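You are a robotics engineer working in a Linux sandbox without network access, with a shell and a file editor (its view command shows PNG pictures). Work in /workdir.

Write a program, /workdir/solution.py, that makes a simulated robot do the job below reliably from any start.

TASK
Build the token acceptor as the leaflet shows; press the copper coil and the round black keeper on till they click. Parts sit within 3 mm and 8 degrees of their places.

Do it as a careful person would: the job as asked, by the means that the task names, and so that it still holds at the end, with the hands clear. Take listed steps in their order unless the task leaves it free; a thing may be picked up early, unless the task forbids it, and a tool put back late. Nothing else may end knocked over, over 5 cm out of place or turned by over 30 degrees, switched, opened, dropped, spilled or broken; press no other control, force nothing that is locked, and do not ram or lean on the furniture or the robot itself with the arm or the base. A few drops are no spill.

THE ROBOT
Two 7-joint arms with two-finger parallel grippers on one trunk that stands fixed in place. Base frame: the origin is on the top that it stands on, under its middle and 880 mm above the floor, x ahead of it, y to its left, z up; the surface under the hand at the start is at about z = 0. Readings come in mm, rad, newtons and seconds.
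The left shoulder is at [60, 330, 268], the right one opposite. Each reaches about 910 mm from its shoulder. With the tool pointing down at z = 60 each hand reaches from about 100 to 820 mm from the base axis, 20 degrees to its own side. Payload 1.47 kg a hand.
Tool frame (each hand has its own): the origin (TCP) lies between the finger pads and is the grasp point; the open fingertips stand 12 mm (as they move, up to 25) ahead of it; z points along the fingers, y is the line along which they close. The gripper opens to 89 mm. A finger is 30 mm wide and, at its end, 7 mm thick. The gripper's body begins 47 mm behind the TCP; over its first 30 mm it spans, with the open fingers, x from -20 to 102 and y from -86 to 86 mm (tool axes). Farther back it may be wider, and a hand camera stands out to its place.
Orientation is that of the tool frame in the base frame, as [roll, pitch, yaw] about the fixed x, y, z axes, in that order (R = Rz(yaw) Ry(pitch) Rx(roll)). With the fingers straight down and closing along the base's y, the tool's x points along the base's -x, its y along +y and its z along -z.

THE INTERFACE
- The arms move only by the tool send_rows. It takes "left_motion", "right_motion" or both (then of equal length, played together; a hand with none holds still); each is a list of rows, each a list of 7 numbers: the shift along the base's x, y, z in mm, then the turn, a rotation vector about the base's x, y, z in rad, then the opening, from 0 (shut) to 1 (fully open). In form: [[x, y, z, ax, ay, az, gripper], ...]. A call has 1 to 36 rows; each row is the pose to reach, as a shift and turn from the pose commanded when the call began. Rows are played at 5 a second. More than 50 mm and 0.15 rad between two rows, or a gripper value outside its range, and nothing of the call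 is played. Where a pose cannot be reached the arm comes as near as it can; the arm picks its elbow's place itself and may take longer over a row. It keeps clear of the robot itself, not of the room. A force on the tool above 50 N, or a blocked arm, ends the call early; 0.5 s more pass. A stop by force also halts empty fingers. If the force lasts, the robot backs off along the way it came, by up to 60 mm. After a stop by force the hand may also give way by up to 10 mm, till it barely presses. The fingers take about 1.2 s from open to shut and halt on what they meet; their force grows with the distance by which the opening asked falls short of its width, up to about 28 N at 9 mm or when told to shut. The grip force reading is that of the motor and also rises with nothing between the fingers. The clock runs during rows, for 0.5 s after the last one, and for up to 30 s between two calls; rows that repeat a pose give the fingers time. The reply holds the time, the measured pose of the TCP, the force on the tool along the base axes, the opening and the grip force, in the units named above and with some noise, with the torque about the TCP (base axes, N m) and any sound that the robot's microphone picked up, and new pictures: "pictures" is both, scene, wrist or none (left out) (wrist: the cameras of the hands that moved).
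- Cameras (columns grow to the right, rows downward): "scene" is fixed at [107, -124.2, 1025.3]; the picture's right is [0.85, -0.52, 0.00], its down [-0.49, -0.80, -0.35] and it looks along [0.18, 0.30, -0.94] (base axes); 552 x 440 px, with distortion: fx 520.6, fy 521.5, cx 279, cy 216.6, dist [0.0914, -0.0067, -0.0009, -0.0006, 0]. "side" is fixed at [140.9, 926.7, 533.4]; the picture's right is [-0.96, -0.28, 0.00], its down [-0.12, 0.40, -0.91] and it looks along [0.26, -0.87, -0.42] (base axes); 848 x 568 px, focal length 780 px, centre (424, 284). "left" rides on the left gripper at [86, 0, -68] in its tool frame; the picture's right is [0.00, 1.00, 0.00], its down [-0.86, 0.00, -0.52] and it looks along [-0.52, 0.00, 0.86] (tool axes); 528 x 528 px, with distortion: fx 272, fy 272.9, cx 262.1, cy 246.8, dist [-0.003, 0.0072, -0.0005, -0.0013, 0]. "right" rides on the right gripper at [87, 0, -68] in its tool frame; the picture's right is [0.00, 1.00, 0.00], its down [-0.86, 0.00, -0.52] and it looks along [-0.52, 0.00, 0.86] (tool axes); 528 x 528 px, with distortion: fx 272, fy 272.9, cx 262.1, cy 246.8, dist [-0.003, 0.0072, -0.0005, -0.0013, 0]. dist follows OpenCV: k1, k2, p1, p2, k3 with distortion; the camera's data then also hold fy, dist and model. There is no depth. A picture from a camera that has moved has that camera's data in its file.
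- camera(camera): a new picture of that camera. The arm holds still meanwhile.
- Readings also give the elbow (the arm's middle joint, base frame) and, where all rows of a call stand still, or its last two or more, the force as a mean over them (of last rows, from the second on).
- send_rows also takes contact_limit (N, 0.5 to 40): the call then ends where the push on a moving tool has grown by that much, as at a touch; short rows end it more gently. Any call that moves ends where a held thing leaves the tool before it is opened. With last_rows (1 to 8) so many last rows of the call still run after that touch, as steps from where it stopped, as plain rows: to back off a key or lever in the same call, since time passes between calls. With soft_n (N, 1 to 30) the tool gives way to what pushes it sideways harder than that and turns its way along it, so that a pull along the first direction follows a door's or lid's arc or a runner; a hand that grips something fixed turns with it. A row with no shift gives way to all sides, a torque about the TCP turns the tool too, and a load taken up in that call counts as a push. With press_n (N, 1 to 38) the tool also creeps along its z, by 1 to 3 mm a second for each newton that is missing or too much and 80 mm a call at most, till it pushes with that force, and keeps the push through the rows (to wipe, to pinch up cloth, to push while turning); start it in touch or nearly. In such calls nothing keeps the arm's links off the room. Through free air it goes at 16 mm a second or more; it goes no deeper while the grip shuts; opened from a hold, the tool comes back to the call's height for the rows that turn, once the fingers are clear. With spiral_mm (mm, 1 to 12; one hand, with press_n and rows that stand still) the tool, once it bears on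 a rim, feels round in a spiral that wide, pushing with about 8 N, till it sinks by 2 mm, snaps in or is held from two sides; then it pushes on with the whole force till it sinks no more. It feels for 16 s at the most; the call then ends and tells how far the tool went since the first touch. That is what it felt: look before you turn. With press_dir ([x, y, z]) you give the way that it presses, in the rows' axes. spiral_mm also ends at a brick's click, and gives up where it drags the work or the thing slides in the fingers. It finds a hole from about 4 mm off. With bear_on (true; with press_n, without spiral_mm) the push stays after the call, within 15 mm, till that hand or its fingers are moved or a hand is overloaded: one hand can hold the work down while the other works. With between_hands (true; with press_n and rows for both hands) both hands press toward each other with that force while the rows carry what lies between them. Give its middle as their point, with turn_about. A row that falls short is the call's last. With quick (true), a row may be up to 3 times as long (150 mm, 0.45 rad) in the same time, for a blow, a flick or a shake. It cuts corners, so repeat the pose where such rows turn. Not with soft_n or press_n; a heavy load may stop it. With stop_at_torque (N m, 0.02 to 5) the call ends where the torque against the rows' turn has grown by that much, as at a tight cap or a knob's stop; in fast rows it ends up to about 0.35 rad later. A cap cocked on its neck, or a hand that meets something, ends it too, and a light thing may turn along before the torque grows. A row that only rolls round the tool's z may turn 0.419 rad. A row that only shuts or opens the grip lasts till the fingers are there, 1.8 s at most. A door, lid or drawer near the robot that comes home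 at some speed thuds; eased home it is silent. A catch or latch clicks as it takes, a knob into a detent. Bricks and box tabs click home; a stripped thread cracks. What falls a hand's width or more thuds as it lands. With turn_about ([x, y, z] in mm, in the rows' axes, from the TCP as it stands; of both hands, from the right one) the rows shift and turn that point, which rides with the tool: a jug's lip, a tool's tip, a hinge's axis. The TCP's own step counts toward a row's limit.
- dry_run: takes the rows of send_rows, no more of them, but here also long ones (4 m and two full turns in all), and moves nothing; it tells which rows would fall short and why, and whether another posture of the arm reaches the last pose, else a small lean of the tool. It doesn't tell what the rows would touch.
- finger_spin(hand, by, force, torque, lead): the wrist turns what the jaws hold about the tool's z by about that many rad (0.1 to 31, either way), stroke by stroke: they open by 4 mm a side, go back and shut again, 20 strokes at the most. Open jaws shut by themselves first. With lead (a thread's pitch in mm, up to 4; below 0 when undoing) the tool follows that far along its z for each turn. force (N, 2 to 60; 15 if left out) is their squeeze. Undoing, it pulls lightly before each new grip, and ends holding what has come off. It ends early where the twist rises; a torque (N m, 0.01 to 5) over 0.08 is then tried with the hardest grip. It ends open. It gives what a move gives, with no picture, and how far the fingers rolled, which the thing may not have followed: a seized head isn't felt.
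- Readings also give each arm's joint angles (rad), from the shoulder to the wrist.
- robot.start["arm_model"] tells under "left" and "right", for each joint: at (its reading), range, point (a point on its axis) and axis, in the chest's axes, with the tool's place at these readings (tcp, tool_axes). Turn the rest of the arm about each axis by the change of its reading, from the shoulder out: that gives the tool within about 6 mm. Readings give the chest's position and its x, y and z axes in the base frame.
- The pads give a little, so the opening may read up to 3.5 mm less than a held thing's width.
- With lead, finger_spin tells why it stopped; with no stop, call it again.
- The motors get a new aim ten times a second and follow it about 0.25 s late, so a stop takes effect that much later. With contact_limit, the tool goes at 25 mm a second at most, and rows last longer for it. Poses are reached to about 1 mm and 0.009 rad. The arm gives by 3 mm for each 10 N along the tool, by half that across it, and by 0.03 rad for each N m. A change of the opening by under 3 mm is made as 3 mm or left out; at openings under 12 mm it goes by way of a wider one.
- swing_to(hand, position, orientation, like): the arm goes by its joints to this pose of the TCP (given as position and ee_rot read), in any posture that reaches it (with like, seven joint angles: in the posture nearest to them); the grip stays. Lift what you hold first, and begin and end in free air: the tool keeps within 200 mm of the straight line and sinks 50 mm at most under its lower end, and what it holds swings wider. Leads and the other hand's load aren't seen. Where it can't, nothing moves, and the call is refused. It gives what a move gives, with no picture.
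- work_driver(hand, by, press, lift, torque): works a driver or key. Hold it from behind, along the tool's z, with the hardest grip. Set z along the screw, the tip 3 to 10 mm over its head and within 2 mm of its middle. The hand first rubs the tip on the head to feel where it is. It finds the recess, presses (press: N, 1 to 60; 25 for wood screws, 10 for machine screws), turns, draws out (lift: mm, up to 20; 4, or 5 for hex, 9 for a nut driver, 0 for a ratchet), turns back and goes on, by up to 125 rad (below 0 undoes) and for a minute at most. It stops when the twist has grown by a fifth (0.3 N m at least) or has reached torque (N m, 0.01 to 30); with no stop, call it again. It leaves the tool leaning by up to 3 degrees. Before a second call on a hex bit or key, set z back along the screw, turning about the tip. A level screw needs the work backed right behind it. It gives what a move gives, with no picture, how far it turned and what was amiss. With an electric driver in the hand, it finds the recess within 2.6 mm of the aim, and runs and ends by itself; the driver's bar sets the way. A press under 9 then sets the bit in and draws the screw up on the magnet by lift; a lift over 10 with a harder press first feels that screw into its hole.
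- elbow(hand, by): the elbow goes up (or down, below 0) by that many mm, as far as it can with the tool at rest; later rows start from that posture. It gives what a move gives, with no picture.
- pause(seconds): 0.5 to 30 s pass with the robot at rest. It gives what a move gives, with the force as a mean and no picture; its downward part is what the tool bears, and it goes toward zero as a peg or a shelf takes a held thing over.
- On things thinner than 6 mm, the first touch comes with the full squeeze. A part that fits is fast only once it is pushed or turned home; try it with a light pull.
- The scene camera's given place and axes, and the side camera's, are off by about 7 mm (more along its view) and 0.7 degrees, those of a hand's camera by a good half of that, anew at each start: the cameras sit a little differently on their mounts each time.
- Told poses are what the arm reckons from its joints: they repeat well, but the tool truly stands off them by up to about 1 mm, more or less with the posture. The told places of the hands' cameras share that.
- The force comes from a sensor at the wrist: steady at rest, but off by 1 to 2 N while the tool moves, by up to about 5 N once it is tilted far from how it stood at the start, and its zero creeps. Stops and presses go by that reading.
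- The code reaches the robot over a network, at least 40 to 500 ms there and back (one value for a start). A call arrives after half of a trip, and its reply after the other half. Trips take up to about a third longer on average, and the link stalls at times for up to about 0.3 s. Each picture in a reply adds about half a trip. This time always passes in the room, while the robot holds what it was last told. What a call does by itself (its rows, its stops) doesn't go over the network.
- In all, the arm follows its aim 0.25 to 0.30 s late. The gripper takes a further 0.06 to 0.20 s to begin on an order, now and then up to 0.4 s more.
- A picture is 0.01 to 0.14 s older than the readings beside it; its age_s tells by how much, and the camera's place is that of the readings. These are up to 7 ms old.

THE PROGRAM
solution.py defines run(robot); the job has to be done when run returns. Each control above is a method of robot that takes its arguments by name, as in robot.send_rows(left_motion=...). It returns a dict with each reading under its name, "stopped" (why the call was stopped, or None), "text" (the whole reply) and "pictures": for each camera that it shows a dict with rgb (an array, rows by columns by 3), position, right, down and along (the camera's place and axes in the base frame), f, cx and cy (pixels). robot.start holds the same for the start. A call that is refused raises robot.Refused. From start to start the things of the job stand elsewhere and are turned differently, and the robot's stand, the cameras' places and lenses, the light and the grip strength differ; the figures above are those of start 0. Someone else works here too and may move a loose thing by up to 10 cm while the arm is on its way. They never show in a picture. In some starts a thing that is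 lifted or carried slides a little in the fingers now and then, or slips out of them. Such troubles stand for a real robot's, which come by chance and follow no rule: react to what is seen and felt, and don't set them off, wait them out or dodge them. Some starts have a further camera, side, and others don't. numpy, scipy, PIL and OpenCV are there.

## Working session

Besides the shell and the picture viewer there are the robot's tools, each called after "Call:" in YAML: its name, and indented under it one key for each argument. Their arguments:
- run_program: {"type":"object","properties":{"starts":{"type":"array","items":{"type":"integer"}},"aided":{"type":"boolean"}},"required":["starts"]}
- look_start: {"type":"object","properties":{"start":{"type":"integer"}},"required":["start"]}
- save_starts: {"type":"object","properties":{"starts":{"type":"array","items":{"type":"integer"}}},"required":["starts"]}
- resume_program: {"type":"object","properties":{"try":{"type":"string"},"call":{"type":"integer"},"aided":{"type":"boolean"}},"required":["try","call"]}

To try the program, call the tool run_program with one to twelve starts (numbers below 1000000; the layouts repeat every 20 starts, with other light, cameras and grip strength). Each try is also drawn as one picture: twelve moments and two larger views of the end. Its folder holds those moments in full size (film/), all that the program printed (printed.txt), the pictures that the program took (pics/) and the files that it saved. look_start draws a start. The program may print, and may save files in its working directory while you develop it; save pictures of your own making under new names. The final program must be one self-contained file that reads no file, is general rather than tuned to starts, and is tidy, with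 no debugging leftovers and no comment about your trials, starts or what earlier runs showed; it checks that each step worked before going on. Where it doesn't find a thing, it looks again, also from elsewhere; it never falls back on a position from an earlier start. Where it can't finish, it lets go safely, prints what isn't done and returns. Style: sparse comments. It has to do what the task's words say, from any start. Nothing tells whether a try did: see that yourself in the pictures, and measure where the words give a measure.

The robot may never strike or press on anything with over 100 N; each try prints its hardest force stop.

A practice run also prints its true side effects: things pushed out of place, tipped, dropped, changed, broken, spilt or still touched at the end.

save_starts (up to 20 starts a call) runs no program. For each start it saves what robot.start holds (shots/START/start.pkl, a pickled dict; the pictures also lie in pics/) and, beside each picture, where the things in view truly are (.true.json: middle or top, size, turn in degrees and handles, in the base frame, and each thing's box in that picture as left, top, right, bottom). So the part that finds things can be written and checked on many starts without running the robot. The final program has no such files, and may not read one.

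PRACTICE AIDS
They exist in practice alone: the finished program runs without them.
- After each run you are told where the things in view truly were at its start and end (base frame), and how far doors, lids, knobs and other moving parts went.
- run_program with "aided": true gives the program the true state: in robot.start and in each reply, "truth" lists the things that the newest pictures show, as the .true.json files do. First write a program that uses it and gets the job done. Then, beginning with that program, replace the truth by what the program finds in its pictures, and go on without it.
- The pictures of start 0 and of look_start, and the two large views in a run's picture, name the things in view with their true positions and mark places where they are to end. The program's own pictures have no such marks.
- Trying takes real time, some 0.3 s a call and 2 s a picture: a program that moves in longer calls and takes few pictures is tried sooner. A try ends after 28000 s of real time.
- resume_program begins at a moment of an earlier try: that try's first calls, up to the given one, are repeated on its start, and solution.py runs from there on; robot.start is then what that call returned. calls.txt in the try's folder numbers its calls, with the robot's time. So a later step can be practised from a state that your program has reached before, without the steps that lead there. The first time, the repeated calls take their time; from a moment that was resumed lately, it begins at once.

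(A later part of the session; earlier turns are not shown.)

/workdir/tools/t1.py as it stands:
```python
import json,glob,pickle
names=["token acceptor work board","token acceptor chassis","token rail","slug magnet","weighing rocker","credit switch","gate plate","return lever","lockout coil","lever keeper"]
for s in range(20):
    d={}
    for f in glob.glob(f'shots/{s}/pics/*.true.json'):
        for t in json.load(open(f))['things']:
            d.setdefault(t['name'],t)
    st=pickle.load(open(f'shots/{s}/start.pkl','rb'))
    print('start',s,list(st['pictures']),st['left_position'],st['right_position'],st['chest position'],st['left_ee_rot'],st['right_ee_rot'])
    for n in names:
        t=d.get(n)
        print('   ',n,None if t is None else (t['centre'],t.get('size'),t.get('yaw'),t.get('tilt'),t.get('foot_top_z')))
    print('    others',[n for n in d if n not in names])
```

```bash
cd /workdir; cat solution.py; cat tools/calib.py; cat tools/cal_parts.py; cat tools/cam.py
```

```text
import sys; sys.path.insert(0,'/workdir/src')
from a_geom import *
import time
BASE={'left':np.array([60,330,0.]),'right':np.array([60,-330,0.])}
DOWN=np.diag([1.,-1,-1])
def tool(p,head,tilt=0): return pose(turn(Z,head)@turn(Y,-tilt)@DOWN,p)
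class Arm:
    def __init__(s,r,h): s.r=r; s.h=h; s.take(r.start); s.aim=s.T; s.g=1
    def take(s,r):
        s.last=r; s.T=pose(Rotation.from_euler('xyz',r[s.h+'_ee_rot']).as_matrix(),r[s.h+'_position']); s.q=r[s.h+'_joint angles']
    def az(s,p): d=np.array(p)-BASE[s.h]; return np.degrees(np.arctan2(d[1],d[0]))
    def head(s,T): y=T[:3,1]; return np.degrees(np.arctan2(y[1],y[0]))+90
    def rho(s,T): return (s.head(T)-s.az(T[:3,3])+180)%360-180
    def path(s,A,B,step=35,ast=7.5):
        ra=s.rho(A); 
        if A is s.aim:
            j=np.degrees(s.q[6])*(1 if s.h=='left' else -1); ra=ra+360*round((j-ra)/360)
        dh=s.rho(B)+s.az(B[:3,3])-ra-s.az(A[:3,3])
        rest=Rotation.from_matrix((turn(Z,dh)@A[:3,:3]).T@B[:3,:3]).as_rotvec()
        n=int(max(1,np.ceil(np.linalg.norm(B[:3,3]-A[:3,3])/step),np.ceil((abs(dh)+np.degrees(np.linalg.norm(rest)))/ast)))
        return [pose(turn(Z,dh*k/n)@A[:3,:3]@Rotation.from_rotvec(rest*k/n).as_matrix(),A[:3,3]+(B[:3,3]-A[:3,3])*k/n) for k in range(1,n+1)]
    def rows(s,P): return [[*map(float,offset(T,s.aim)),s.g] for T in P]
    def play(s,P,**kw):
        for i in range(0,len(P),20):
            r=s.r.send_rows(**{s.h+'_motion':s.rows(P[i:i+20])},**kw); s.take(r); s.aim=P[i:i+20][-1]
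            ex=[l for l in r['text'].split('\n') if not l.startswith(('left_','right_','t:','chest')) and 'allow a turn' not in l]
            if r['stopped'] or ex: print('  !',r['stopped'],ex); s.aim=s.T; return False
        return True
    def go(s,B,**kw): return s.play(s.path(s.aim,B)+[B,B],**kw)
    def dry(s,*Ts):
        P=[];A=s.aim
        for B in Ts: P+=s.path(A,B,1000,60); A=B
        return s.r.dry_run(**{s.h+'_motion':s.rows(P)})['text']
    def at(s,p,rho,tilt=0): return tool(p,s.az(p)+rho,tilt)
    def show(s,tag): print(tag,s.h,np.round(offset(s.T,s.aim)*[1,1,1,57.3,57.3,57.3],2),s.q,s.last[s.h+'_elbow'])
def run(robot):
    L=Arm(robot,'left'); R=Arm(robot,'right')
    L.go(shifted(L.aim,[-30,0,-100])); R.go(shifted(R.aim,[-30,0,-120]))
    L.go(L.at([280,480,170],0)); L.show('park')
    R.go(R.at([300,-250,130],0)); R.show('a')
    t=time.time()
    for p in ([157,-256,35],[180,-260,42],[167,-257,40],[154,-224,35],[155,-234,35],[145,-196,35],[140,-154,30],[150,-89,30],[147,0,35],[146,166,30]):
        out=[]
        for rho in (-135,-90,-45,0,45,90,135):
            T=R.at(p,rho); x=R.dry(shifted(T,[0,0,95]),T); out.append('ok' if 'every' in x else x[x.index('(')+1:][:60])
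        print(p,out)
    print('time',time.time()-t)
    R.go(R.at([280,-480,170],0)); R.show('park')
    L.go(L.at([300,150,130],0)); L.show('a')
    for p in ([157,-256,35],[180,-260,42],[154,-224,35],[145,-196,35],[140,-154,30],[150,-89,30],[400,-300,30]):
        out=[]
        for rho in (-135,-90,-45,0,45,90,135):
            T=L.at(p,rho); x=L.dry(shifted(T,[0,0,95]),T); out.append('ok' if 'every' in x else x[x.index('(')+1:][:60])
        print(p,out)
    for rho in (130,-130,0): L.go(L.at([300,150,130],rho)); L.show(rho)
    for p in ([255,-80,130],[450,0,130],[170,100,130],[300,150,130]): L.go(L.at(p,0)); L.show(p)
    for rho in (-90,90,0):
        p=[330,180,130] if rho==-90 else [250,60,130] if rho==90 else [420,0,130]
        L.go(L.at(p,rho)); L.show('pre'); L.go(L.at(p,rho,60)); L.show('tilt %d'%rho); L.go(L.at(p,rho)); L.show('back')
    L.g=0.2
    T=L.at([280,50,60],-60); L.go(shifted(T,[0,0,70])); L.go(T); L.show('low')
    for k in range(3):
        L.go(shifted(L.aim,T[:3,3]-L.T[:3,3])); print(L.T[:3,3]-T[:3,3])
    for d in (0.2,0.2,0.2,-0.2,-0.2,-0.2,-0.2):
        L.go(shifted(L.aim,[d,d,0])); print(d,L.T[:3,3]-T[:3,3])
    L.go(shifted(L.aim,[0,0,-17])); print(L.T[:3,3]-T[:3,3])
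    L.play([shifted(L.aim,[0,0,-k]) for k in range(1,15)],contact_limit=4); print(L.last['text'])
    print(robot.pause(seconds=1)['text'])
    L.go(shifted(L.aim,[0,0,20])); L.show('up')
import sys; sys.path.insert(0,'tools'); sys.path.insert(0,'src')
from a_geom import *
from cam import load,save,glob
from scipy.optimize import least_squares
class V:
    def __init__(s,f):
        d=load(f); s.d=d; s.f=f
        R=np.array([d['right'],d['down'],d['along']],float).T; u,_,v=np.linalg.svd(R)
        s.told=pose(u@v,d['position']); s.T=s.told
        s.img=cv2.GaussianBlur(d['rgb'].astype(np.float32),(0,0),0.6)
    def pc(s,q):
        d=s.d; D=d['dist']
        x=q[...,0]/q[...,2]; y=q[...,1]/q[...,2]; r2=x*x+y*y
        k=1+D[0]*r2+D[1]*r2**2+D[4]*r2**3
        xd=x*k+2*D[2]*x*y+D[3]*(r2+2*x*x); yd=y*k+D[2]*(r2+2*y*y)+2*D[3]*x*y
        return np.stack([d['f']*xd+d['cx'],d['fy']*yd+d['cy']],-1)
def match(v,shape,C,reach,sigma,vmax=285):
    eye=inv(C)[:3,3]
    P,Tn,Na,Nb,own=shape.outline(eye)
    q=carry(C,P); ok=(q[:,2]>20)&~shape.hides(P,eye)
    uv=v.pc(q); ok&=(uv>4).all(1)&(uv[:,0]<523)&(uv[:,1]<vmax)
    idx=np.flatnonzero(ok)
    if len(idx)<5: return None
    uv=uv[idx]; t=v.pc(carry(C,P[idx]+0.1*Tn[idx]))-uv; ln=np.linalg.norm(t,axis=1); t=unit(t); n=np.c_[t[:,1],-t[:,0]]
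    # crowding
    dd=uv[None]-uv[:,None]; dn=np.abs((dd*n[:,None]).sum(2)); dt=np.abs((dd*t[:,None]).sum(2))
    crowd=((dn>0.6)&(dn<2.8)&(dt<dn*0.7+1.0)&(dn>dt*0.8)&(np.abs(t@t.T)>0.8)).any(1)
    s=np.arange(-reach-1,reach+1.01,0.5)
    prof=0
    for k in (-0.7,0,0.7):
        g=(uv[:,None]+n[:,None]*s[None,:,None]+t[:,None]*k).astype(np.float32)
        prof=prof+cv2.remap(v.img,g[...,0],g[...,1],cv2.INTER_CUBIC)/3
    G=np.linalg.norm(prof[:,2:]-prof[:,:-2],axis=2); s=s[1:-1]
    pk=(G[:,1:-1]>=G[:,2:])&(G[:,1:-1]>G[:,:-2])
    sc=pk*np.sqrt(G[:,1:-1])*np.exp(-0.5*(s[1:-1]/sigma)**2)
    b=sc.argmax(1)+1; r=np.arange(len(b))
    a0,a1,a2=G[r,b-1],G[r,b],G[r,b+1]
    off=s[b]+0.25*(a0-a2)/np.minimum(a0-2*a1+a2,-1e-6)
    w=np.clip((a1-4)/12,0,1)*(sc.max(1)>0)*(ln>0.03)*np.where(crowd,0.15,1)
    off=np.clip(off,-reach,reach)
    return idx,uv+n*off[:,None],n,w
def frozen(shape,ref):
    return shape
def draw(v,shape,C,scale=3,box_=None):
    eye=inv(C)[:3,3]; P=shape.outline(eye)[0]; P=P[~shape.hides(P,eye)]
    uv=v.pc(carry(C,P))
    x0,y0,x1,y1=box_ or (0,0,528,300)
    M=np.array([[scale,0,-x0*scale],[0,scale,-y0*scale]],float)
    im=cv2.warpAffine(v.d['rgb'],M,(int((x1-x0)*scale),int((y1-y0)*scale)),flags=cv2.INTER_CUBIC)
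    for u in (uv-[x0,y0])*scale:
        if abs(u).max()<5000: cv2.circle(im,(int(round(u[0])),int(round(u[1]))),1,(255,0,255),-1)
    return im
class Frozen(Shape):
    # keeps the sample counts of a reference so that samples move smoothly with the dimensions
    def __init__(s,solids,holes,ref,spacing):
        s.cnt=ref; s.k=0; s.rec=[]; Shape.__init__(s,solids,holes,spacing); s.k0=s.k
    def _line(s,middle,along,half,fa,fb,owner):
        key=('l',owner,tuple(np.round(along)))
        count=s.cnt.setdefault(key,max(1,int(round(2*half/min(s.spacing*max(1,half/16),4)))))
        reach=max(half-0.9,0)
        points=middle+np.outer(np.linspace(-reach,reach,count) if count>1 else [0],along)
        return (points,*(np.tile(v,(count,1)) for v in (along,fa,fb)),np.full(count,owner))
    def _rim(s,middle,radius,outward,face,owner):
        count=s.cnt.setdefault(('r',owner),max(8,int(round(2*np.pi*radius/s.spacing))))
        ring=circle(count)
        return middle+radius*ring,np.cross(Z,ring),outward*ring,np.tile(face,(count,1)),np.full(count,owner)
    def outline(s,eye):
        edges=[s.edges]
        for index in np.flatnonzero(s.round):
            c,h=s.centre[index],s.half[index]
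            toward=(eye-c)*[1,1,0]; distance=np.linalg.norm(toward)
            for side in (-1,1):
                out=turn(Z,side*np.degrees(np.arccos(min(1,h[0]/distance))))@toward/distance
                edges.append(s._line(c+h[0]*out,Z,h[2],out,out,index))
        return [np.concatenate(c) for c in zip(*edges)]
def solve(make,dims,free,views,Cs,sched,spacing=1.5,extra=None,nx=0):
    """Cs(x,i) -> camera-from-object pose for view i from nx parameters"""
    cnt={}; x=np.zeros(nx); dims=dict(dims)
    def shp(d): return Frozen(*make(d),cnt,spacing)
    for reach,sigma,usedims in sched:
        S=shp(dims); M=[match(v,S,Cs(x,i),reach,sigma) for i,v in enumerate(views)]
        fr=free if usedims else []
        def res(y):
            d=dict(dims); d.update(zip(fr,y[nx:])); S=shp(d); out=[]
            for i,(v,m) in enumerate(zip(views,M)):
                if m is None: continue
                C=Cs(y[:nx],i); P=S.outline(inv(C)[:3,3])[0][m[0]]
                out.append(((v.pc(carry(C,P))-m[1])*m[2]).sum(1))
            return np.concatenate(out)
        w0=np.concatenate([m[3] for m in M if m is not None])
        y=np.r_[x,[dims[k] for k in fr]]; r=res(y)
        J=np.array([(res(y+1e-3*e)-r)/1e-3 for e in np.eye(len(y))]).T
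        dy=np.zeros(len(y)); c=max(0.35,sigma/4)
        pw=np.r_[extra if extra is not None else np.zeros(nx),np.zeros(len(fr))]
        for k in range(8):
            e=r+J@dy; w=w0/(1+(e/c)**2)
            dy=-np.linalg.solve(J.T@(J*w[:,None])+np.diag(pw+0.3),J.T@(w*r)+pw*y)
        y=y+dy; x=y[:nx]; dims.update(zip(fr,y[nx:]))
        print('med |r| %.3f'%np.median(np.abs(e[w0>0.5])),len(e),flush=True)
    return x,dims,shp(dims)
from calib import *
import pickle
def chassis():
    s=[]
    for x,y,r,z in [(-30.16,2.44,2.5,52),(-21.84,41.56,2.5,52),(-9,-39,2,52.5),(-9,-21,2,52.5),(12,40,2.5,54),(27,-28,3,53)]:
        s+=[rod(x,y,r-0.1,42,z-1),rod(x,y,r-0.8,z-0.1,z)]
    for x,y,z in [(36,-56,85),(36,56,68.5),(-36,-56,68.5),(-41,60,0)]:
        s.append(rod(x,y,5,42,60))
        if z: s.append(rod(x,y,3,60,z))
    s+=[box(13.5,16,-7.5,15.5,42,47.5),box(40,42.5,-7.5,15.5,42,47.5),box(16,40,-7.5,-5,42,47.5),box(16,40,13,15.5,42,47.5),
        box(-48,48,-70,70,37,42),box(-52,52,-75,75,12,36.5),box(-48,48,70,74.5,37,50),box(-55,55,75.3,78.6,18,74)]
    return s,[]
def camcal(run,hand,W):
    fs=[]
    for f in sorted(glob.glob(f'{run}/pics/*_{hand}.png'))[1:6]: fs.append(f)
    views=[V(f) for f in fs]; n=len(views)
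    def Cs(x,i):
        cam=views[i].told@nudged(np.eye(4),x[6:12]*[1,1,1,.01,.01,.01])
        return inv(cam)@nudged(W,x[:6]*[1,1,1,.01,.01,.01])
    x,d,S=solve(lambda d:chassis(),{},[],views,Cs,[(14,10,0),(12,8,0),(8,5,0),(6,4,0),(5,3,0),(4,2,0),(3,1.5,0),(2,1,0)],nx=12,spacing=2)
    print(run,hand,np.round(x,2))
    return nudged(np.eye(4),x[6:12]*[1,1,1,.01,.01,.01])
if __name__=='__main__':
    C={}
    for run,y in (('runs/004_start0',70),('runs/004_start14',-80)):
        for h in ('left','right'): C[run,h]=camcal(run,h,pose(None,[255,y,0]))
    pickle.dump(C,open('out/cams.pkl','wb'))
import numpy as np, cv2, json, glob
def load(f):
    f=f.replace('.png','').replace('.json','')
    d=json.load(open(f+'.json')); d['rgb']=cv2.imread(f+'.png')[:,:,::-1].copy()
    return d
def KRt(d):
    R=np.array([d['right'],d['down'],d['along']],float); u,_,v=np.linalg.svd(R); R=u@v
    K=np.array([[d['f'],0,d['cx']],[0,d.get('fy',d['f']),d['cy']],[0,0,1.]])
    return K,R,np.array(d['position'],float),np.array(d.get('dist',[0]*5),float)
def proj(d,P):
    K,R,t,D=KRt(d); P=np.asarray(P,float); q=(P-t)@R.T
    x=q[...,0]/q[...,2]; y=q[...,1]/q[...,2]; r2=x*x+y*y
    k=1+D[0]*r2+D[1]*r2**2+D[4]*r2**3
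    xd=x*k+2*D[2]*x*y+D[3]*(r2+2*x*x); yd=y*k+D[2]*(r2+2*y*y)+2*D[3]*x*y
    return np.stack([K[0,0]*xd+K[0,2],K[1,1]*yd+K[1,2]],-1)
def ray(d,uv):
    K,R,t,D=KRt(d); n=cv2.undistortPoints(np.array(uv,float).reshape(-1,1,2),K,D).reshape(-1,2)
    v=np.c_[n,np.ones(len(n))]@R; return t,v/np.linalg.norm(v,axis=1,keepdims=True)
def onz(d,uv,z):
    t,v=ray(d,uv); return t+v*((z-t[2])/v[:,2])[:,None]
def rect(d,o,ex,ey,w,h,s):
    u,v=np.meshgrid(np.arange(int(w*s))/s,np.arange(int(h*s))/s)
    P=np.array(o,float)+u[...,None]*np.array(ex,float)+v[...,None]*np.array(ey,float)
    uv=proj(d,P).astype(np.float32)
    return cv2.remap(d['rgb'],uv[...,0],uv[...,1],cv2.INTER_CUBIC)
def save(f,rgb): cv2.imwrite(f,np.ascontiguousarray(rgb[:,:,::-1]))
```

```bash
cd /workdir; python3 tools/t1.py | cut -c1-260 | head -190; ls start0/pics shots/0 shots/0/pics; cat tools/cal_parts2.py
```

```text
start 0 ['scene', 'right', 'left', 'side'] [290.9, 262.9, 266.0] [320.8, 13.3, 340.3] [0.1, -0.1, 268.2] [-3.14, 0.0, -3.138] [3.142, 0.0, -3.141]
    token acceptor work board ([320.0, 70.0, 6.0], [380.0, 310.0, 12.0], -90.0, 0, [0.0, 12.0])
    token acceptor chassis ([255.0, 72.0, 49.0], [154.0, 110.0, 73.0], -90.0, 0, [12.0, 85.0])
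    token rail ([147.0, 31.0, 14.0], [62.0, 12.0, 12.0], 153.0, 15, [0.0, 27.0])
    slug magnet ([145.0, -89.0, 8.0], [16.0, 22.0, 16.0], -8.0, 0, [0.0, 16.0])
    weighing rocker ([386.0, 292.0, 7.0], [40.0, 20.0, 14.0], -138.0, 0, [0.0, 14.0])
    credit switch ([398.0, -133.0, 6.0], [38.0, 19.0, 12.0], 176.0, 0, [0.0, 12.0])
    gate plate ([400.0, -16.0, 22.0], [134.0, 92.0, 19.0], 173.0, 0, [12.0, 31.0])
    return lever ([310.0, 206.0, 18.0], [37.0, 88.0, 11.0], 88.0, 0, [12.0, 23.0])
    lockout coil ([283.0, 282.0, 8.0], [22.0, 22.0, 15.0], -131.0, 0, [0.0, 15.0])
    lever keeper ([314.0, -112.0, 20.0], [16.0, 16.0, 16.0], 55.0, 0, [12.0, 28.0])
    others ['order card', 'sponge', 'clothes peg jaw', 'clothes peg']
start 1 ['scene', 'right', 'left', 'side'] [295.5, 124.2, 273.3] [295.5, -123.9, 281.7] [-0.1, 0.0, 267.8] [3.141, -0.002, -3.141] [3.141, 0.0, -3.141]
    token acceptor work board ([320.0, -80.0, 6.0], [380.0, 310.0, 12.0], -90.0, 0, [0.0, 12.0])
    token acceptor chassis ([255.0, -78.0, 49.0], [154.0, 110.0, 73.0], -90.0, 0, [12.0, 85.0])
    token rail ([219.0, 96.0, 18.0], [62.0, 12.0, 12.0], -89.0, 0, [12.0, 24.0])
    slug magnet ([149.0, 9.0, 8.0], [16.0, 22.0, 16.0], 142.0, 0, [0.0, 16.0])
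    weighing rocker ([342.0, 115.0, 17.0], [40.0, 20.0, 14.0], -62.0, 31, [-1.0, 35.0])
    credit switch ([353.0, -295.0, 6.0], [38.0, 19.0, 12.0], -12.0, 0, [0.0, 12.0])
    gate plate ([392.0, -164.0, 22.0], [134.0, 92.0, 19.0], 107.0, 0, [12.0, 31.0])
    return lever ([381.0, 14.0, 18.0], [37.0, 88.0, 11.0], -32.0, 0, [12.0, 23.0])
    lockout coil ([296.0, 136.0, 8.0], [22.0, 22.0, 15.0], -82.0, 0, [0.0, 15.0])
    lever keeper ([265.0, -200.0, 20.0], [16.0, 16.0, 16.0], 178.0, 0, [12.0, 28.0])
    others ['order card', 'sponge', 'token acceptor leaflet', 'counter zero key', 'token counter weighing pan', 'token counter switch']
start 2 ['scene', 'right', 'left', 'side'] [316.0, 53.2, 370.5] [317.9, -228.8, 370.7] [0.1, 0.1, 268.1] [-3.141, 0.0, -3.141] [3.14, 0.0, -3.14]
    token acceptor work board ([320.0, -80.0, 6.0], [380.0, 310.0, 12.0], -90.0, 0, [0.0, 12.0])
    token acceptor chassis ([255.0, -78.0, 49.0], [154.0, 110.0, 73.0], -90.0, 0, [12.0, 85.0])
    token rail ([154.0, -224.0, 14.0], [62.0, 12.0, 12.0], -129.0, 20, [0.0, 28.0])
    slug magnet ([173.0, -159.0, 20.0], [16.0, 22.0, 16.0], -76.0, 0, [12.0, 28.0])
    weighing rocker ([327.0, 132.0, 10.0], [40.0, 20.0, 14.0], 136.0, 90, [-4.0, 25.0])
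    credit switch ([295.0, -292.0, 6.0], [38.0, 19.0, 12.0], 129.0, 0, [0.0, 12.0])
    gate plate ([412.0, -170.0, 22.0], [134.0, 92.0, 19.0], -94.0, 0, [12.0, 31.0])
    return lever ([407.0, 113.0, 17.0], [37.0, 88.0, 11.0], -25.0, 14, [0.0, 34.0])
    lockout coil ([254.0, 101.0, 20.0], [22.0, 22.0, 15.0], 165.0, 0, [12.0, 27.0])
    lever keeper ([335.0, -172.0, 20.0], [16.0, 16.0, 16.0], 11.0, 0, [12.0, 28.0])
    others ['token counter weighing pan', 'counter zero key', 'token counter switch', 'token acceptor leaflet']
start 3 ['scene', 'right', 'left', 'side'] [308.5, 87.3, 293.2] [302.0, -249.5, 261.9] [0.1, 0.2, 268.1] [-3.142, 0.0, 3.142] [3.141, 0.0, -3.14]
    token acceptor work board ([320.0, -80.0, 6.0], [380.0, 310.0, 12.0], -90.0, 0, [0.0, 12.0])
    token acceptor chassis ([255.0, -78.0, 49.0], [154.0, 110.0, 73.0], -90.0, 0, [12.0, 85.0])
    token rail ([237.0, -221.0, 18.0], [62.0, 12.0, 12.0], 102.0, 0, [12.0, 24.0])
    slug magnet ([263.0, -291.0, 8.0], [16.0, 22.0, 16.0], 27.0, 0, [0.0, 16.0])
    weighing rocker ([351.0, -65.0, 19.0], [40.0, 20.0, 14.0], -115.0, 0, [12.0, 26.0])
    credit switch ([359.0, -287.0, 11.0], [38.0, 19.0, 12.0], -120.0, 24, [-3.0, 25.0])
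    gate plate ([412.0, -170.0, 22.0], [134.0, 92.0, 19.0], -94.0, 0, [12.0, 31.0])
    return lever ([386.0, 65.0, 18.0], [37.0, 88.0, 11.0], 138.0, 0, [12.0, 23.0])
    lockout coil ([386.0, 157.0, 8.0], [22.0, 22.0, 15.0], 151.0, 0, [0.0, 15.0])
    lever keeper ([288.0, -250.0, 20.0], [16.0, 16.0, 16.0], 175.0, 0, [12.0, 28.0])
    others ['counter zero key', 'token counter switch', 'order card', 'token counter weighing pan', 'sponge', 'token acceptor leaflet']
start 4 ['scene', 'right', 'left', 'side'] [287.1, 143.4, 276.7] [302.4, -106.0, 361.6] [0.0, -0.1, 268.0] [-3.141, 0.0, 3.142] [3.142, 0.0, 3.141]
    token acceptor work board ([320.0, -80.0, 6.0], [380.0, 310.0, 12.0], -90.0, 0, [0.0, 12.0])
    token acceptor chassis ([255.0, -78.0, 49.0], [154.0, 110.0, 73.0], -90.0, 0, [12.0, 85.0])
    token rail ([141.0, 18.0, 12.0], [62.0, 12.0, 12.0], 136.0, 14, [0.0, 25.0])
    slug magnet ([265.0, -263.0, 20.0], [16.0, 22.0, 16.0], -142.0, 0, [12.0, 28.0])
    weighing rocker ([394.0, 144.0, 7.0], [40.0, 20.0, 14.0], 87.0, 0, [0.0, 14.0])
    credit switch ([300.0, -217.0, 18.0], [38.0, 19.0, 12.0], 9.0, 0, [12.0, 24.0])
    gate plate ([412.0, -170.0, 22.0], [134.0, 92.0, 19.0], -94.0, 0, [12.0, 31.0])
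    return lever ([417.0, -68.0, 18.0], [37.0, 88.0, 11.0], 90.0, 0, [12.0, 23.0])
    lockout coil ([321.0, 160.0, 8.0], [22.0, 22.0, 15.0], 135.0, 0, [0.0, 15.0])
    lever keeper ([357.0, -298.0, 8.0], [16.0, 16.0, 16.0], -122.0, 0, [0.0, 16.0])
    others ['order card', 'sponge', 'ink pad', 'token acceptor leaflet', 'peg tray', 'bag of socks']
start 5 ['scene', 'right', 'left', 'side'] [306.2, 92.7, 286.6] [311.2, -237.5, 309.1] [-0.1, 0.2, 268.0] [3.14, 0.0, -3.141] [-3.14, -0.002, -3.14]
    token acceptor work board ([320.0, -80.0, 6.0], [380.0, 310.0, 12.0], -90.0, 0, [0.0, 12.0])
    token acceptor chassis ([255.0, -78.0, 49.0], [154.0, 110.0, 73.0], -90.0, 0, [12.0, 85.0])
    token rail ([157.0, -256.0, 16.0], [62.0, 12.0, 12.0], -9.0, 18, [0.0, 31.0])
    slug magnet ([150.0, -165.0, 8.0], [16.0, 22.0, 16.0], 62.0, 90, [0.0, 16.0])
    weighing rocker ([423.0, 23.0, 19.0], [40.0, 20.0, 14.0], -14.0, 0, [12.0, 26.0])
    credit switch ([342.0, -296.0, 6.0], [38.0, 19.0, 12.0], 42.0, 0, [0.0, 12.0])
    gate plate ([412.0, -170.0, 22.0], [134.0, 92.0, 19.0], -94.0, 0, [12.0, 31.0])
    return lever ([349.0, -41.0, 18.0], [37.0, 88.0, 11.0], -174.0, 0, [12.0, 23.0])
    lockout coil ([379.0, 135.0, 8.0], [22.0, 22.0, 15.0], 134.0, 0, [0.0, 15.0])
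    lever keeper ([412.0, -289.0, 8.0], [16.0, 16.0, 16.0], -28.0, 0, [0.0, 16.0])
    others ['order card', 'counter zero key', 'token counter switch', 'token counter weighing pan', 'token acceptor leaflet', 'print key']
start 6 ['scene', 'right', 'left', 'side'] [308.3, 241.7, 272.9] [315.6, -55.9, 366.5] [0.2, -0.1, 267.9] [3.14, 0.0, -3.14] [-3.141, 0.0, 3.141]
    token acceptor work board ([320.0, 20.0, 6.0], [380.0, 310.0, 12.0], -90.0, 0, [0.0, 12.0])
    token acceptor chassis ([255.0, 22.0, 49.0], [154.0, 110.0, 73.0], -90.0, 0, [12.0, 85.0])
    token rail ([147.0, 69.0, 13.0], [62.0, 12.0, 12.0], -133.0, 16, [0.0, 26.0])
    slug magnet ([146.0, -154.0, 11.0], [16.0, 22.0, 16.0], 80.0, 90, [0.0, 22.0])
    weighing rocker ([260.0, 189.0, 19.0], [40.0, 20.0, 14.0], 11.0, 0, [12.0, 26.0])
    credit switch ([344.0, -182.0, 12.0], [38.0, 19.0, 12.0], -89.0, 30, [-3.0, 27.0])
    gate plate ([412.0, -70.0, 22.0], [134.0, 92.0, 19.0], -94.0, 0, [12.0, 31.0])
    return lever ([436.0, 165.0, 18.0], [37.0, 88.0, 11.0], 159.0, 0, [12.0, 23.0])
    lockout coil ([342.0, 234.0, 8.0], [22.0, 22.0, 15.0], -157.0, 180, [0.0, 15.0])
    lever keeper ([266.0, -192.0, 8.0], [16.0, 16.0, 16.0], -113.0, 0, [0.0, 16.0])
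    others ['order card', 'token acceptor leaflet', 'peg tray', 'bag of socks', 'token counter weighing pan', 'counter zero key']
start 7 ['scene', 'right', 'left', 'side'] [333.8, 370.2, 307.7] [320.5, 11.9, 281.4] [0.1, 0.1, 268.1] [3.139, -0.002, -3.14] [3.14, -0.002, -3.141]
    token acceptor work board ([320.0, 20.0, 6.0], [380.0, 310.0, 12.0], -90.0, 0, [0.0, 12.0])
    token acceptor chassis ([255.0, 22.0, 49.0], [154.0, 110.0, 73.0], -90.0, 0, [12.0, 85.0])
    token rail ([152.0, 125.0, 14.0], [62.0, 12.0, 12.0], -141.0, 17, [0.0, 28.0])
    slug magnet ([145.0, -196.0, 8.0], [16.0, 22.0, 16.0], 150.0, 0, [0.0, 16.0])
    weighing rocker ([332.0, 233.0, 7.0], [40.0, 20.0, 14.0], 40.0, 0, [0.0, 14.0])
    credit switch ([414.0, -189.0, 8.0], [38.0, 19.0, 12.0], 59.0, 90, [-3.0, 19.0])
    gate plate ([412.0, -70.0, 22.0], [134.0, 92.0, 19.0], -94.0, 0, [12.0, 31.0])
    return lever ([398.0, 157.0, 18.0], [37.0, 88.0, 11.0], -176.0, 0, [12.0, 23.0])
    lockout coil ([259.0, 209.0, 20.0], [22.0, 22.0, 15.0], -106.0, 0, [12.0, 27.0])
    lever keeper ([465.0, 120.0, 20.0], [16.0, 16.0, 16.0], 78.0, 0, [12.0, 28.0])
    others ['counter zero key', 'token counter weighing pan', 'sealer time dial', 'token acceptor leaflet', 'token counter switch']
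start 8 ['scene', 'right', 'left', 'side'] [312.8, 70.5, 358.7] [340.3, -192.8, 318.4] [0.0, 0.1, 268.1] [-3.141, 0.0, -3.14] [-3.14, 0.0, -3.138]
    token acceptor work board ([320.0, -80.0, 6.0], [380.0, 310.0, 12.0], -90.0, 0, [0.0, 12.0])
    token acceptor chassis ([255.0, -78.0, 49.0], [154.0, 110.0, 73.0], -90.0, 0, [12.0, 85.0])
    token rail ([140.0, -154.0, 6.0], [62.0, 12.0, 12.0], -52.0, 0, [0.0, 12.0])
    slug magnet ([155.0, -234.0, 11.0], [16.0, 22.0, 16.0], 91.0, 90, [0.0, 22.0])
    weighing rocker ([303.0, 89.0, 19.0], [40.0, 20.0, 14.0], 44.0, 0, [12.0, 26.0])
    credit switch ([298.0, -265.0, 18.0], [38.0, 19.0, 12.0], -168.0, 0, [12.0, 24.0])
    gate plate ([401.0, -105.0, 22.0], [134.0, 92.0, 19.0], -11.0, 0, [12.0, 31.0])
    return lever ([414.0, 34.0, 18.0], [37.0, 88.0, 11.0], -132.0, 0, [12.0, 23.0])
    lockout coil ([370.0, 103.0, 20.0], [22.0, 22.0, 15.0], 82.0, 0, [12.0, 27.0])
    lever keeper ([315.0, -195.0, 20.0], [16.0, 16.0, 16.0], -119.0, 0, [12.0, 28.0])
    others ['order card', 'token counter weighing pan', 'counter zero key', 'token counter switch', 'token acceptor leaflet', 'face towel']
start 9 ['scene', 'right', 'left', 'side'] [334.6, 203.1, 364.9] [311.5, -73.7, 280.9] [0.1, -0.1, 268.0] [3.142, 0.0, 3.141] [3.141, 0.0, 3.142]
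    token acceptor work board ([320.0, 20.0, 6.0], [380.0, 310.0, 12.0], -90.0, 0, [0.0, 12.0])
    token acceptor chassis ([255.0, 22.0, 49.0], [154.0, 110.0, 73.0], -90.0, 0, [12.0, 85.0])
    token rail ([167.0, 161.0, 18.0], [62.0, 12.0, 12.0], 66.0, 0, [12.0, 24.0])
    slug magnet ([211.0, -200.0, 8.0], [16.0, 22.0, 16.0], -67.0, 0, [0.0, 16.0])
    weighing rocker ([347.0, 105.0, 19.0], [40.0, 20.0, 14.0], 102.0, 0, [12.0, 26.0])
    credit switch ([450.0, -26.0, 18.0], [38.0, 19.0, 12.0], -162.0, 0, [12.0, 24.0])
    gate plate ([414.0, -136.0, 22.0], [134.0, 92.0, 19.0], 109.0, 0, [12.0, 31.0])
    return lever ([440.0, 131.0, 18.0], [37.0, 88.0, 11.0], 146.0, 0, [12.0, 23.0])
    lockout coil ([408.0, 234.0, 10.0], [22.0, 22.0, 15.0], -127.0, 90, [-4.0, 25.0])
    lever keeper ([380.0, -36.0, 20.0], [16.0, 16.0, 16.0], 103.0, 0, [12.0, 28.0])
    others ['order card', 'bag of socks', 'sponge', 'counter zero key', 'token counter weighing pan', 'token counter switch']
start 10 ['scene', 'right', 'left', 'side'] [335.1, 415.6, 370.3] [320.3, 11.6, 357.3] [-0.0, -0.0, 268.0] [3.141, 0.0, -3.141] [3.141, 0.0, 3.141]
    token acceptor work board ([320.0, 70.0, 6.0], [380.0, 310.0, 12.0], -90.0, 0, [0.0, 12.0])
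    token acceptor chassis ([255.0, 72.0, 49.0], [154.0, 110.0, 73.0], -90.0, 0, [12.0, 85.0])
    token rail ([184.0, 281.0, 13.0], [62.0, 12.0, 12.0], 125.0, 14, [0.0, 26.0])
    slug magnet ([209.0, -153.0, 8.0], [16.0, 22.0, 16.0], 138.0, 0, [0.0, 16.0])
    weighing rocker ([342.0, 86.0, 19.0], [40.0, 20.0, 14.0], 81.0, 0, [12.0, 26.0])
    credit switch ([328.0, -129.0, 14.0], [38.0, 19.0, 12.0], 115.0, 25, [0.0, 29.0])
    gate plate ([412.0, -20.0, 22.0], [134.0, 92.0, 19.0], -94.0, 0, [12.0, 31.0])
    return lever ([433.0, 114.0, 18.0], [37.0, 88.0, 11.0], 79.0, 0, [12.0, 23.0])
    lockout coil ([298.0, 286.0, 8.0], [22.0, 22.0, 15.0], -17.0, 0, [0.0, 15.0])
    lever keeper ([373.0, -136.0, 8.0], [16.0, 16.0, 16.0], -171.0, 0, [0.0, 16.0])
    others ['order card', 'sponge', 'ink pad', 'folded tea towel', 'token counter weighing pan']
start 11 ['scene', 'right', 'left', 'side'] [313.6, 64.7, 315.6] [301.2, -250.5, 341.3] [0.2, 0.2, 268.0] [-3.142, 0.0, -3.142] [-3.141, 0.002, -3.14]
    token acceptor work board ([320.0, -80.0, 6.0], [380.0, 310.0, 12.0], -90.0, 0, [0.0, 12.0])
    token acceptor chassis ([255.0, -78.0, 49.0], [154.0, 110.0, 73.0], -90.0, 0, [12.0, 85.0])
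    token rail ([167.0, -257.0, 18.0], [62.0, 12.0, 12.0], 54.0, 0, [12.0, 24.0])
    slug magnet ([219.0, -260.0, 20.0], [16.0, 22.0, 16.0], 141.0, 0, [12.0, 28.0])
    weighing rocker ([407.0, 93.0, 19.0], [40.0, 20.0, 14.0], 177.0, 0, [12.0, 26.0])
    credit switch ([456.0, -130.0, 18.0], [38.0, 19.0, 12.0], 24.0, 0, [12.0, 24.0])
    gate plate ([408.0, -250.0, 22.0], [134.0, 92.0, 19.0], -106.0, 0, [12.0, 31.0])
    return lever ([273.0, 90.0, 18.0], [37.0, 88.0, 11.0], -132.0, 0, [12.0, 23.0])
    lockout coil ([361.0, 145.0, 8.0], [22.0, 22.0, 15.0], 118.0, 0, [0.0, 15.0])
    lever keeper ([363.0, -117.0, 20.0], [16.0, 16.0, 16.0], 6.0, 0, [12.0, 28.0])
    others ['token acceptor leaflet', 'counter zero key', 'token counter switch', 'token counter weighing pan', 'print key']
start 12 ['scene', 'right', 'left', 'side'] [315.6, 55.7, 370.5] [314.0, -234.1, 310.4] [0.1, -0.2, 268.0] [-3.141, 0.0, -3.14] [3.141, 0.0, -3.142]
    token acceptor work board ([320.0, -80.0, 6.0], [380.0, 310.0, 12.0], -90.0, 0, [0.0, 12.0])
    token acceptor chassis ([255.0, -78.0, 49.0], [154.0, 110.0, 73.0], -90.0, 0, [12.0, 85.0])
    token rail ([182.0, -217.0, 18.0], [62.0, 12.0, 12.0], 175.0, 0, [12.0, 24.0])
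    slug magnet ([152.0, -117.0, 8.0], [16.0, 22.0, 16.0], -169.0, 90, [0.0, 16.0])
    weighing rocker ([389.0, 30.0, 19.0], [40.0, 20.0, 14.0], -104.0, 0, [12.0, 26.0])
    credit switch ([309.0, -289.0, 6.0], [38.0, 19.0, 12.0], 163.0, 0, [0.0, 12.0])
    gate plate ([393.0, -157.0, 22.0], [134.0, 92.0, 19.0], 91.0, 0, [12.0, 31.0])
    return lever ([298.0, 173.0, 6.0], [37.0, 88.0, 11.0], -172.0, 0, [0.0, 11.0])
    lockout coil ([396.0, 121.0, 8.0], [22.0, 22.0, 15.0], 40.0, 0, [0.0, 15.0])
    lever keeper ([286.0, -230.0, 20.0], [16.0, 16.0, 16.0], 116.0, 0, [12.0, 28.0])
    others ['order card', 'bag of socks', 'counter zero key', 'token counter switch', 'token counter weighing pan', 'token acceptor leaflet']
start 13 ['scene', 'right', 'left', 'side'] [306.0, 94.1, 328.6] [325.0, -218.1, 366.5] [-0.0, -0.1, 267.9] [-3.138, -0.002, -3.14] [-3.141, 0.0, -3.14]
    token acceptor work board ([320.0, -80.0, 6.0], [380.0, 310.0, 12.0], -90.0, 0, [0.0, 12.0])
    token acceptor chassis ([255.0, -78.0, 49.0], [154.0, 110.0, 73.0], -90.0, 0, [12.0, 85.0])
    token rail ([225.0, 123.0, 14.0], [62.0, 12.0, 12.0], -140.0, 19, [0.0, 28.0])
    slug magnet ([227.0, -292.0, 11.0], [16.0, 22.0, 16.0], 151.0, 90, [0.0, 22.0])
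    weighing rocker ([263.0, 36.0, 19.0], [40.0, 20.0, 14.0], 153.0, 0, [12.0, 26.0])
    credit switch ([339.0, -292.0, 9.0], [38.0, 19.0, 12.0], 166.0, 90, [0.0, 19.0])
    gate plate ([412.0, -170.0, 22.0], [134.0, 92.0, 19.0], -94.0, 0, [12.0, 31.0])
    return lever ([424.0, -40.0, 18.0], [37.0, 88.0, 11.0], -164.0, 0, [12.0, 23.0])
    lockout coil ([342.0, -66.0, 20.0], [22.0, 22.0, 15.0], 81.0, 0, [12.0, 27.0])
    lever keeper ([295.0, -234.0, 20.0], [16.0, 16.0, 16.0], -15.0, 0, [12.0, 28.0])
    others ['sponge', 'order card', 'bag of socks', 'clothes peg', 'clothes peg jaw', 'token acceptor leaflet']
start 14 ['scene', 'right', 'left', 'side'] [280.4, 154.6, 291.4] [295.2, -124.5, 318.0] [-0.1, -0.1, 268.0] [3.14, 0.002, -3.141] [-3.141, 0.0, -3.14]
    token acceptor work board ([320.0, -80.0, 6.0], [380.0, 310.0, 12.0], -90.0, 0, [0.0, 12.0])
    token acceptor chassis ([255.0, -78.0, 49.0], [154.0, 110.0, 73.0], -90.0, 0, [12.0, 85.0])
    token rail ([158.0, 122.0, 6.0], [62.0, 12.0, 12.0], 54.0, 0, [0.0, 12.0])
    slug magnet ([176.0, -76.0, 20.0], [16.0, 22.0, 16.0], -18.0, 0, [12.0, 28.0])
    weighing rocker ([263.0, 133.0, 7.0], [40.0, 20.0, 14.0], -77.0, 0, [0.0, 14.0])
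    credit switch ([297.0, -182.0, 18.0], [38.0, 19.0, 12.0], 16.0, 0, [12.0, 24.0])
    gate plate ([406.0, -154.0, 22.0], [134.0, 92.0, 19.0], -81.0, 0, [12.0, 31.0])
    return lever ([376.0, 138.0, 12.0], [37.0, 88.0, 11.0], -150.0, 9, [0.0, 24.0])
    lockout coil ([307.0, 79.0, 20.0], [22.0, 22.0, 15.0], -7.0, 0, [12.0, 27.0])
    lever keeper ([347.0, -302.0, 8.0], [16.0, 16.0, 16.0], -98.0, 180, [0.0, 16.0])
    others ['order card', 'token acceptor leaflet', 'counter zero key', 'token counter weighing pan', 'token counter switch', 'face towel']
start 15 ['scene', 'right', 'left', 'side'] [329.3, 389.5, 370.5] [315.0, 59.0, 315.9] [-0.0, -0.0, 268.2] [3.141, 0.002, 3.141] [-3.141, 0.0, -3.141]
    token acceptor work board ([320.0, 120.0, 6.0], [380.0, 310.0, 12.0], -90.0, 0, [0.0, 12.0])
    token acceptor chassis ([255.0, 122.0, 49.0], [154.0, 110.0, 73.0], -90.0, 0, [12.0, 85.0])
    token rail ([146.0, 166.0, 6.0], [62.0, 12.0, 12.0], 101.0, 90, [0.0, 12.0])
    slug magnet ([207.0, 266.0, 20.0], [16.0, 22.0, 16.0], -99.0, 0, [12.0, 28.0])
    weighing rocker ([385.0, 339.0, 7.0], [40.0, 20.0, 14.0], 144.0, 0, [0.0, 14.0])
    credit switch ([266.0, -24.0, 18.0], [38.0, 19.0, 12.0], -55.0, 0, [12.0, 24.0])
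    gate plate ([412.0, 30.0, 22.0], [134.0, 92.0, 19.0], -94.0, 0, [12.0, 31.0])
    return lever ([426.0, 166.0, 18.0], [37.0, 88.0, 11.0], -55.0, 0, [12.0, 23.0])
    lockout coil ([403.0, 290.0, 20.0], [22.0, 22.0, 15.0], -173.0, 0, [12.0, 27.0])
shots/0:
pics
start.pkl

shots/0/pics:
000_left.json
000_left.png
000_left.true.json
000_right.json
000_right.png
000_right.true.json
000_scene.json
000_scene.png
000_scene.true.json
000_side.json
000_side.png
000_side.true.json

start0/pics:
000_left.json
000_left.png
000_right.json
000_right.png
000_scene.json
000_scene.png
000_side.json
000_side.png
from calib import *
import pickle
C=pickle.load(open('out/cams.pkl','rb'))
a='runs/004_start0'; b='runs/004_start14'
def views_of(run,c,maxd=175,before=1000):
    out=[]
    for f in sorted(glob.glob(run+'/pics/*_left.png')+glob.glob(run+'/pics/*_right.png')):
        if int(f.split('/')[-1][:3])>before: continue
        import json; p=json.load(open(f[:-4]+'.json'))['position']
        if np.linalg.norm(np.array(p)-c)>maxd: continue
        v=V(f); v.T=v.told@C[run,f.split('_')[-1][:-4]]
        q=carry(inv(v.T),c); u=v.pc(q)
        if q[2]>30 and 30<u[0]<500 and 20<u[1]<270: out.append(v)
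    return out
def go(name,make,D,cases):
    views=[];Ws=[]
    for run,W,kw in cases:
        vs=views_of(run,W[:3,3],**kw); views+=vs; Ws+=[W]*len(vs)
    n=len(views); ids={}
    for W in Ws: ids.setdefault(id(W),len(ids))
    m=len(ids)
    def Cs(x,i):
        k=ids[id(Ws[i])]
        return inv(shifted(views[i].T,x[6*m+3*i:6*m+3*i+3]))@nudged(Ws[i],x[6*k:6*k+6]*[1,1,1,.01,.01,.01])
    pw=np.r_[np.tile([0,0,0,1000,1000,0],m),np.full(3*n,10.)]
    x,d,S=solve(make,D,list(D),views,Cs,[(6,4,0),(5,3,0),(4,3,0),(4,2,1),(3,2,1),(3,1.5,1),(2,1,1),(2,1,1)],extra=pw,nx=len(pw),spacing=0.8)
    print(name,n,np.round(x[:6*m],2),{k:round(float(v),2) for k,v in d.items()})
    ims=[]
    for i in np.linspace(0,n-1,6).astype(int):
        c=views[i].pc(Cs(x,i)[:3,3]); r=S.radius*1.1*272/Cs(x,i)[2,3]
        ims.append(cv2.resize(draw(views[i],S,Cs(x,i),300/r/2,(c[0]-r,c[1]-r,c[0]+r,c[1]+r)),(300,300)))
    return np.hstack(ims)
def P(c,yaw,off=(0,0,0)): return pose(turn(Z,yaw),np.array(c)+turn(Z,yaw)@off)
rows=[]
rows.append(go('rocker',lambda d:([rod(0,0,d['R'],-7,d['H']),box(d['t0'],-6,-d['tw'],d['tw'],d['tz0'],d['tz1']),box(6,d['a1'],-d['aw'],d['aw'],d['az0'],d['az1']),box(d['h0'],d['a1'],d['hy'],-d['aw'],d['az0'],d['hz1'])],bore(0,0,d['r'],-7,d['H'])),
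  dict(R=7.5,H=7,t0=-22,tw=4,tz0=-7,tz1=2,a1=18,aw=3,az0=-7,az1=2,hz1=2,h0=13,hy=-13,r=3),[(b,P((263,133,7),-77,(2,2.8,0)),{}),(a,P((386,292,7),-138,(2,2.8,0)),{})]))
rows.append(go('switch',lambda d:([box(-d['l'],d['l'],-d['w'],d['w'],-6,d['H'])]+[box(d['l'],d['t1'],y*d['ty']-d['tw'],y*d['ty']+d['tw'],d['tz0'],d['tz1']) for y in (-1,0,1)]+[box(d['b0'],d['b1'],d['by'],-d['w'],d['bz0'],d['bz1'])],bore(d['h1'],0,d['r'],-6,d['H'])+bore(d['h2'],0,d['r'],-6,d['H'])),
  dict(l=15,w=8,H=6,t1=23,ty=5,tw=0.6,tz0=-3,tz1=3,b0=-13,b1=-8,by=-10.5,bz0=-2.5,bz1=2.5,h1=-9,h2=9,r=2.5),[(b,P((297,-182,18),16,(-4,1.3,0)),{}),(a,P((398,-133,6),176,(-4,1.3,0)),{})]))
rows.append(go('rail',lambda d:([box(-d['l'],d['l'],-d['w'],d['w'],-6,d['H'])],bore(d['h1'],0,d['r'],-6,d['H'])+bore(d['h2'],0,d['r'],-6,d['H'])),
  dict(l=31,w=6,H=6,h1=-20,h2=20,r=3),[(b,P((158,122,6),54),{})]))
rows.append(go('lever',lambda d:([box(d['x0'],d['x1'],-d['w'],d['w'],-5.5,d['H']),box(d['t0'],d['t1'],d['ty'],-d['w'],d['tz0'],d['tz1'])],bore(-36,0,d['r'],-5.5,d['H'])+bore(d['h2'],0,d['r'],-5.5,d['H'])),
  dict(x0=-45,x1=43,w=7,H=5.5,t0=-26,t1=-12,ty=-30,tz0=-5.5,tz1=5.5,h2=36,r=3.5),[(a,P((310,206,17.5),178,(1,11.5,0)),dict(before=23,maxd=230))]))
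rows.append(go('coil',lambda d:([rod(0,0,d['R'],d['f1'],d['H']),rod(0,0,d['c'],d['f0'],d['f1']),rod(0,0,d['R'],-7.5,d['f0'])],bore(0,0,d['r'],-7.5,d['H'])),
  dict(R=11,H=7.5,f1=6.3,f0=-6.3,c=10.3,r=3.3),[(a,P((283,282,7.5),0),{}),(b,P((307,79,19.5),0),{})]))
rows.append(go('keeper',lambda d:([rod(0,0,d['R'],-8,d['H'])],[(0,0,d['r'],d['H'],1)]),dict(R=8,H=8,r=3.3),[(b,P((347,-302,8),0),dict(maxd=200))]))
save('out/a.png',np.vstack(rows))
im=go('plate',lambda d:([box(-d['l'],d['l'],-d['w'],d['w'],0,d['H']),box(d['x0'],d['x1'],-d['hw'],d['hw'],d['H'],d['hz'])],[(x,y,d['r'],d['H'],1) for x,y in ((-56,36),(56,36),(56,-36))]),dict(l=67,w=46,H=3,x0=-28,x1=8,hw=6,hz=19,r=3.6),[(a,P((400,-16,12),173),dict(maxd=260)),(b,P((406,-154,12),-81),dict(maxd=240))])
save('out/a.png',np.vstack(rows+[im]))
```

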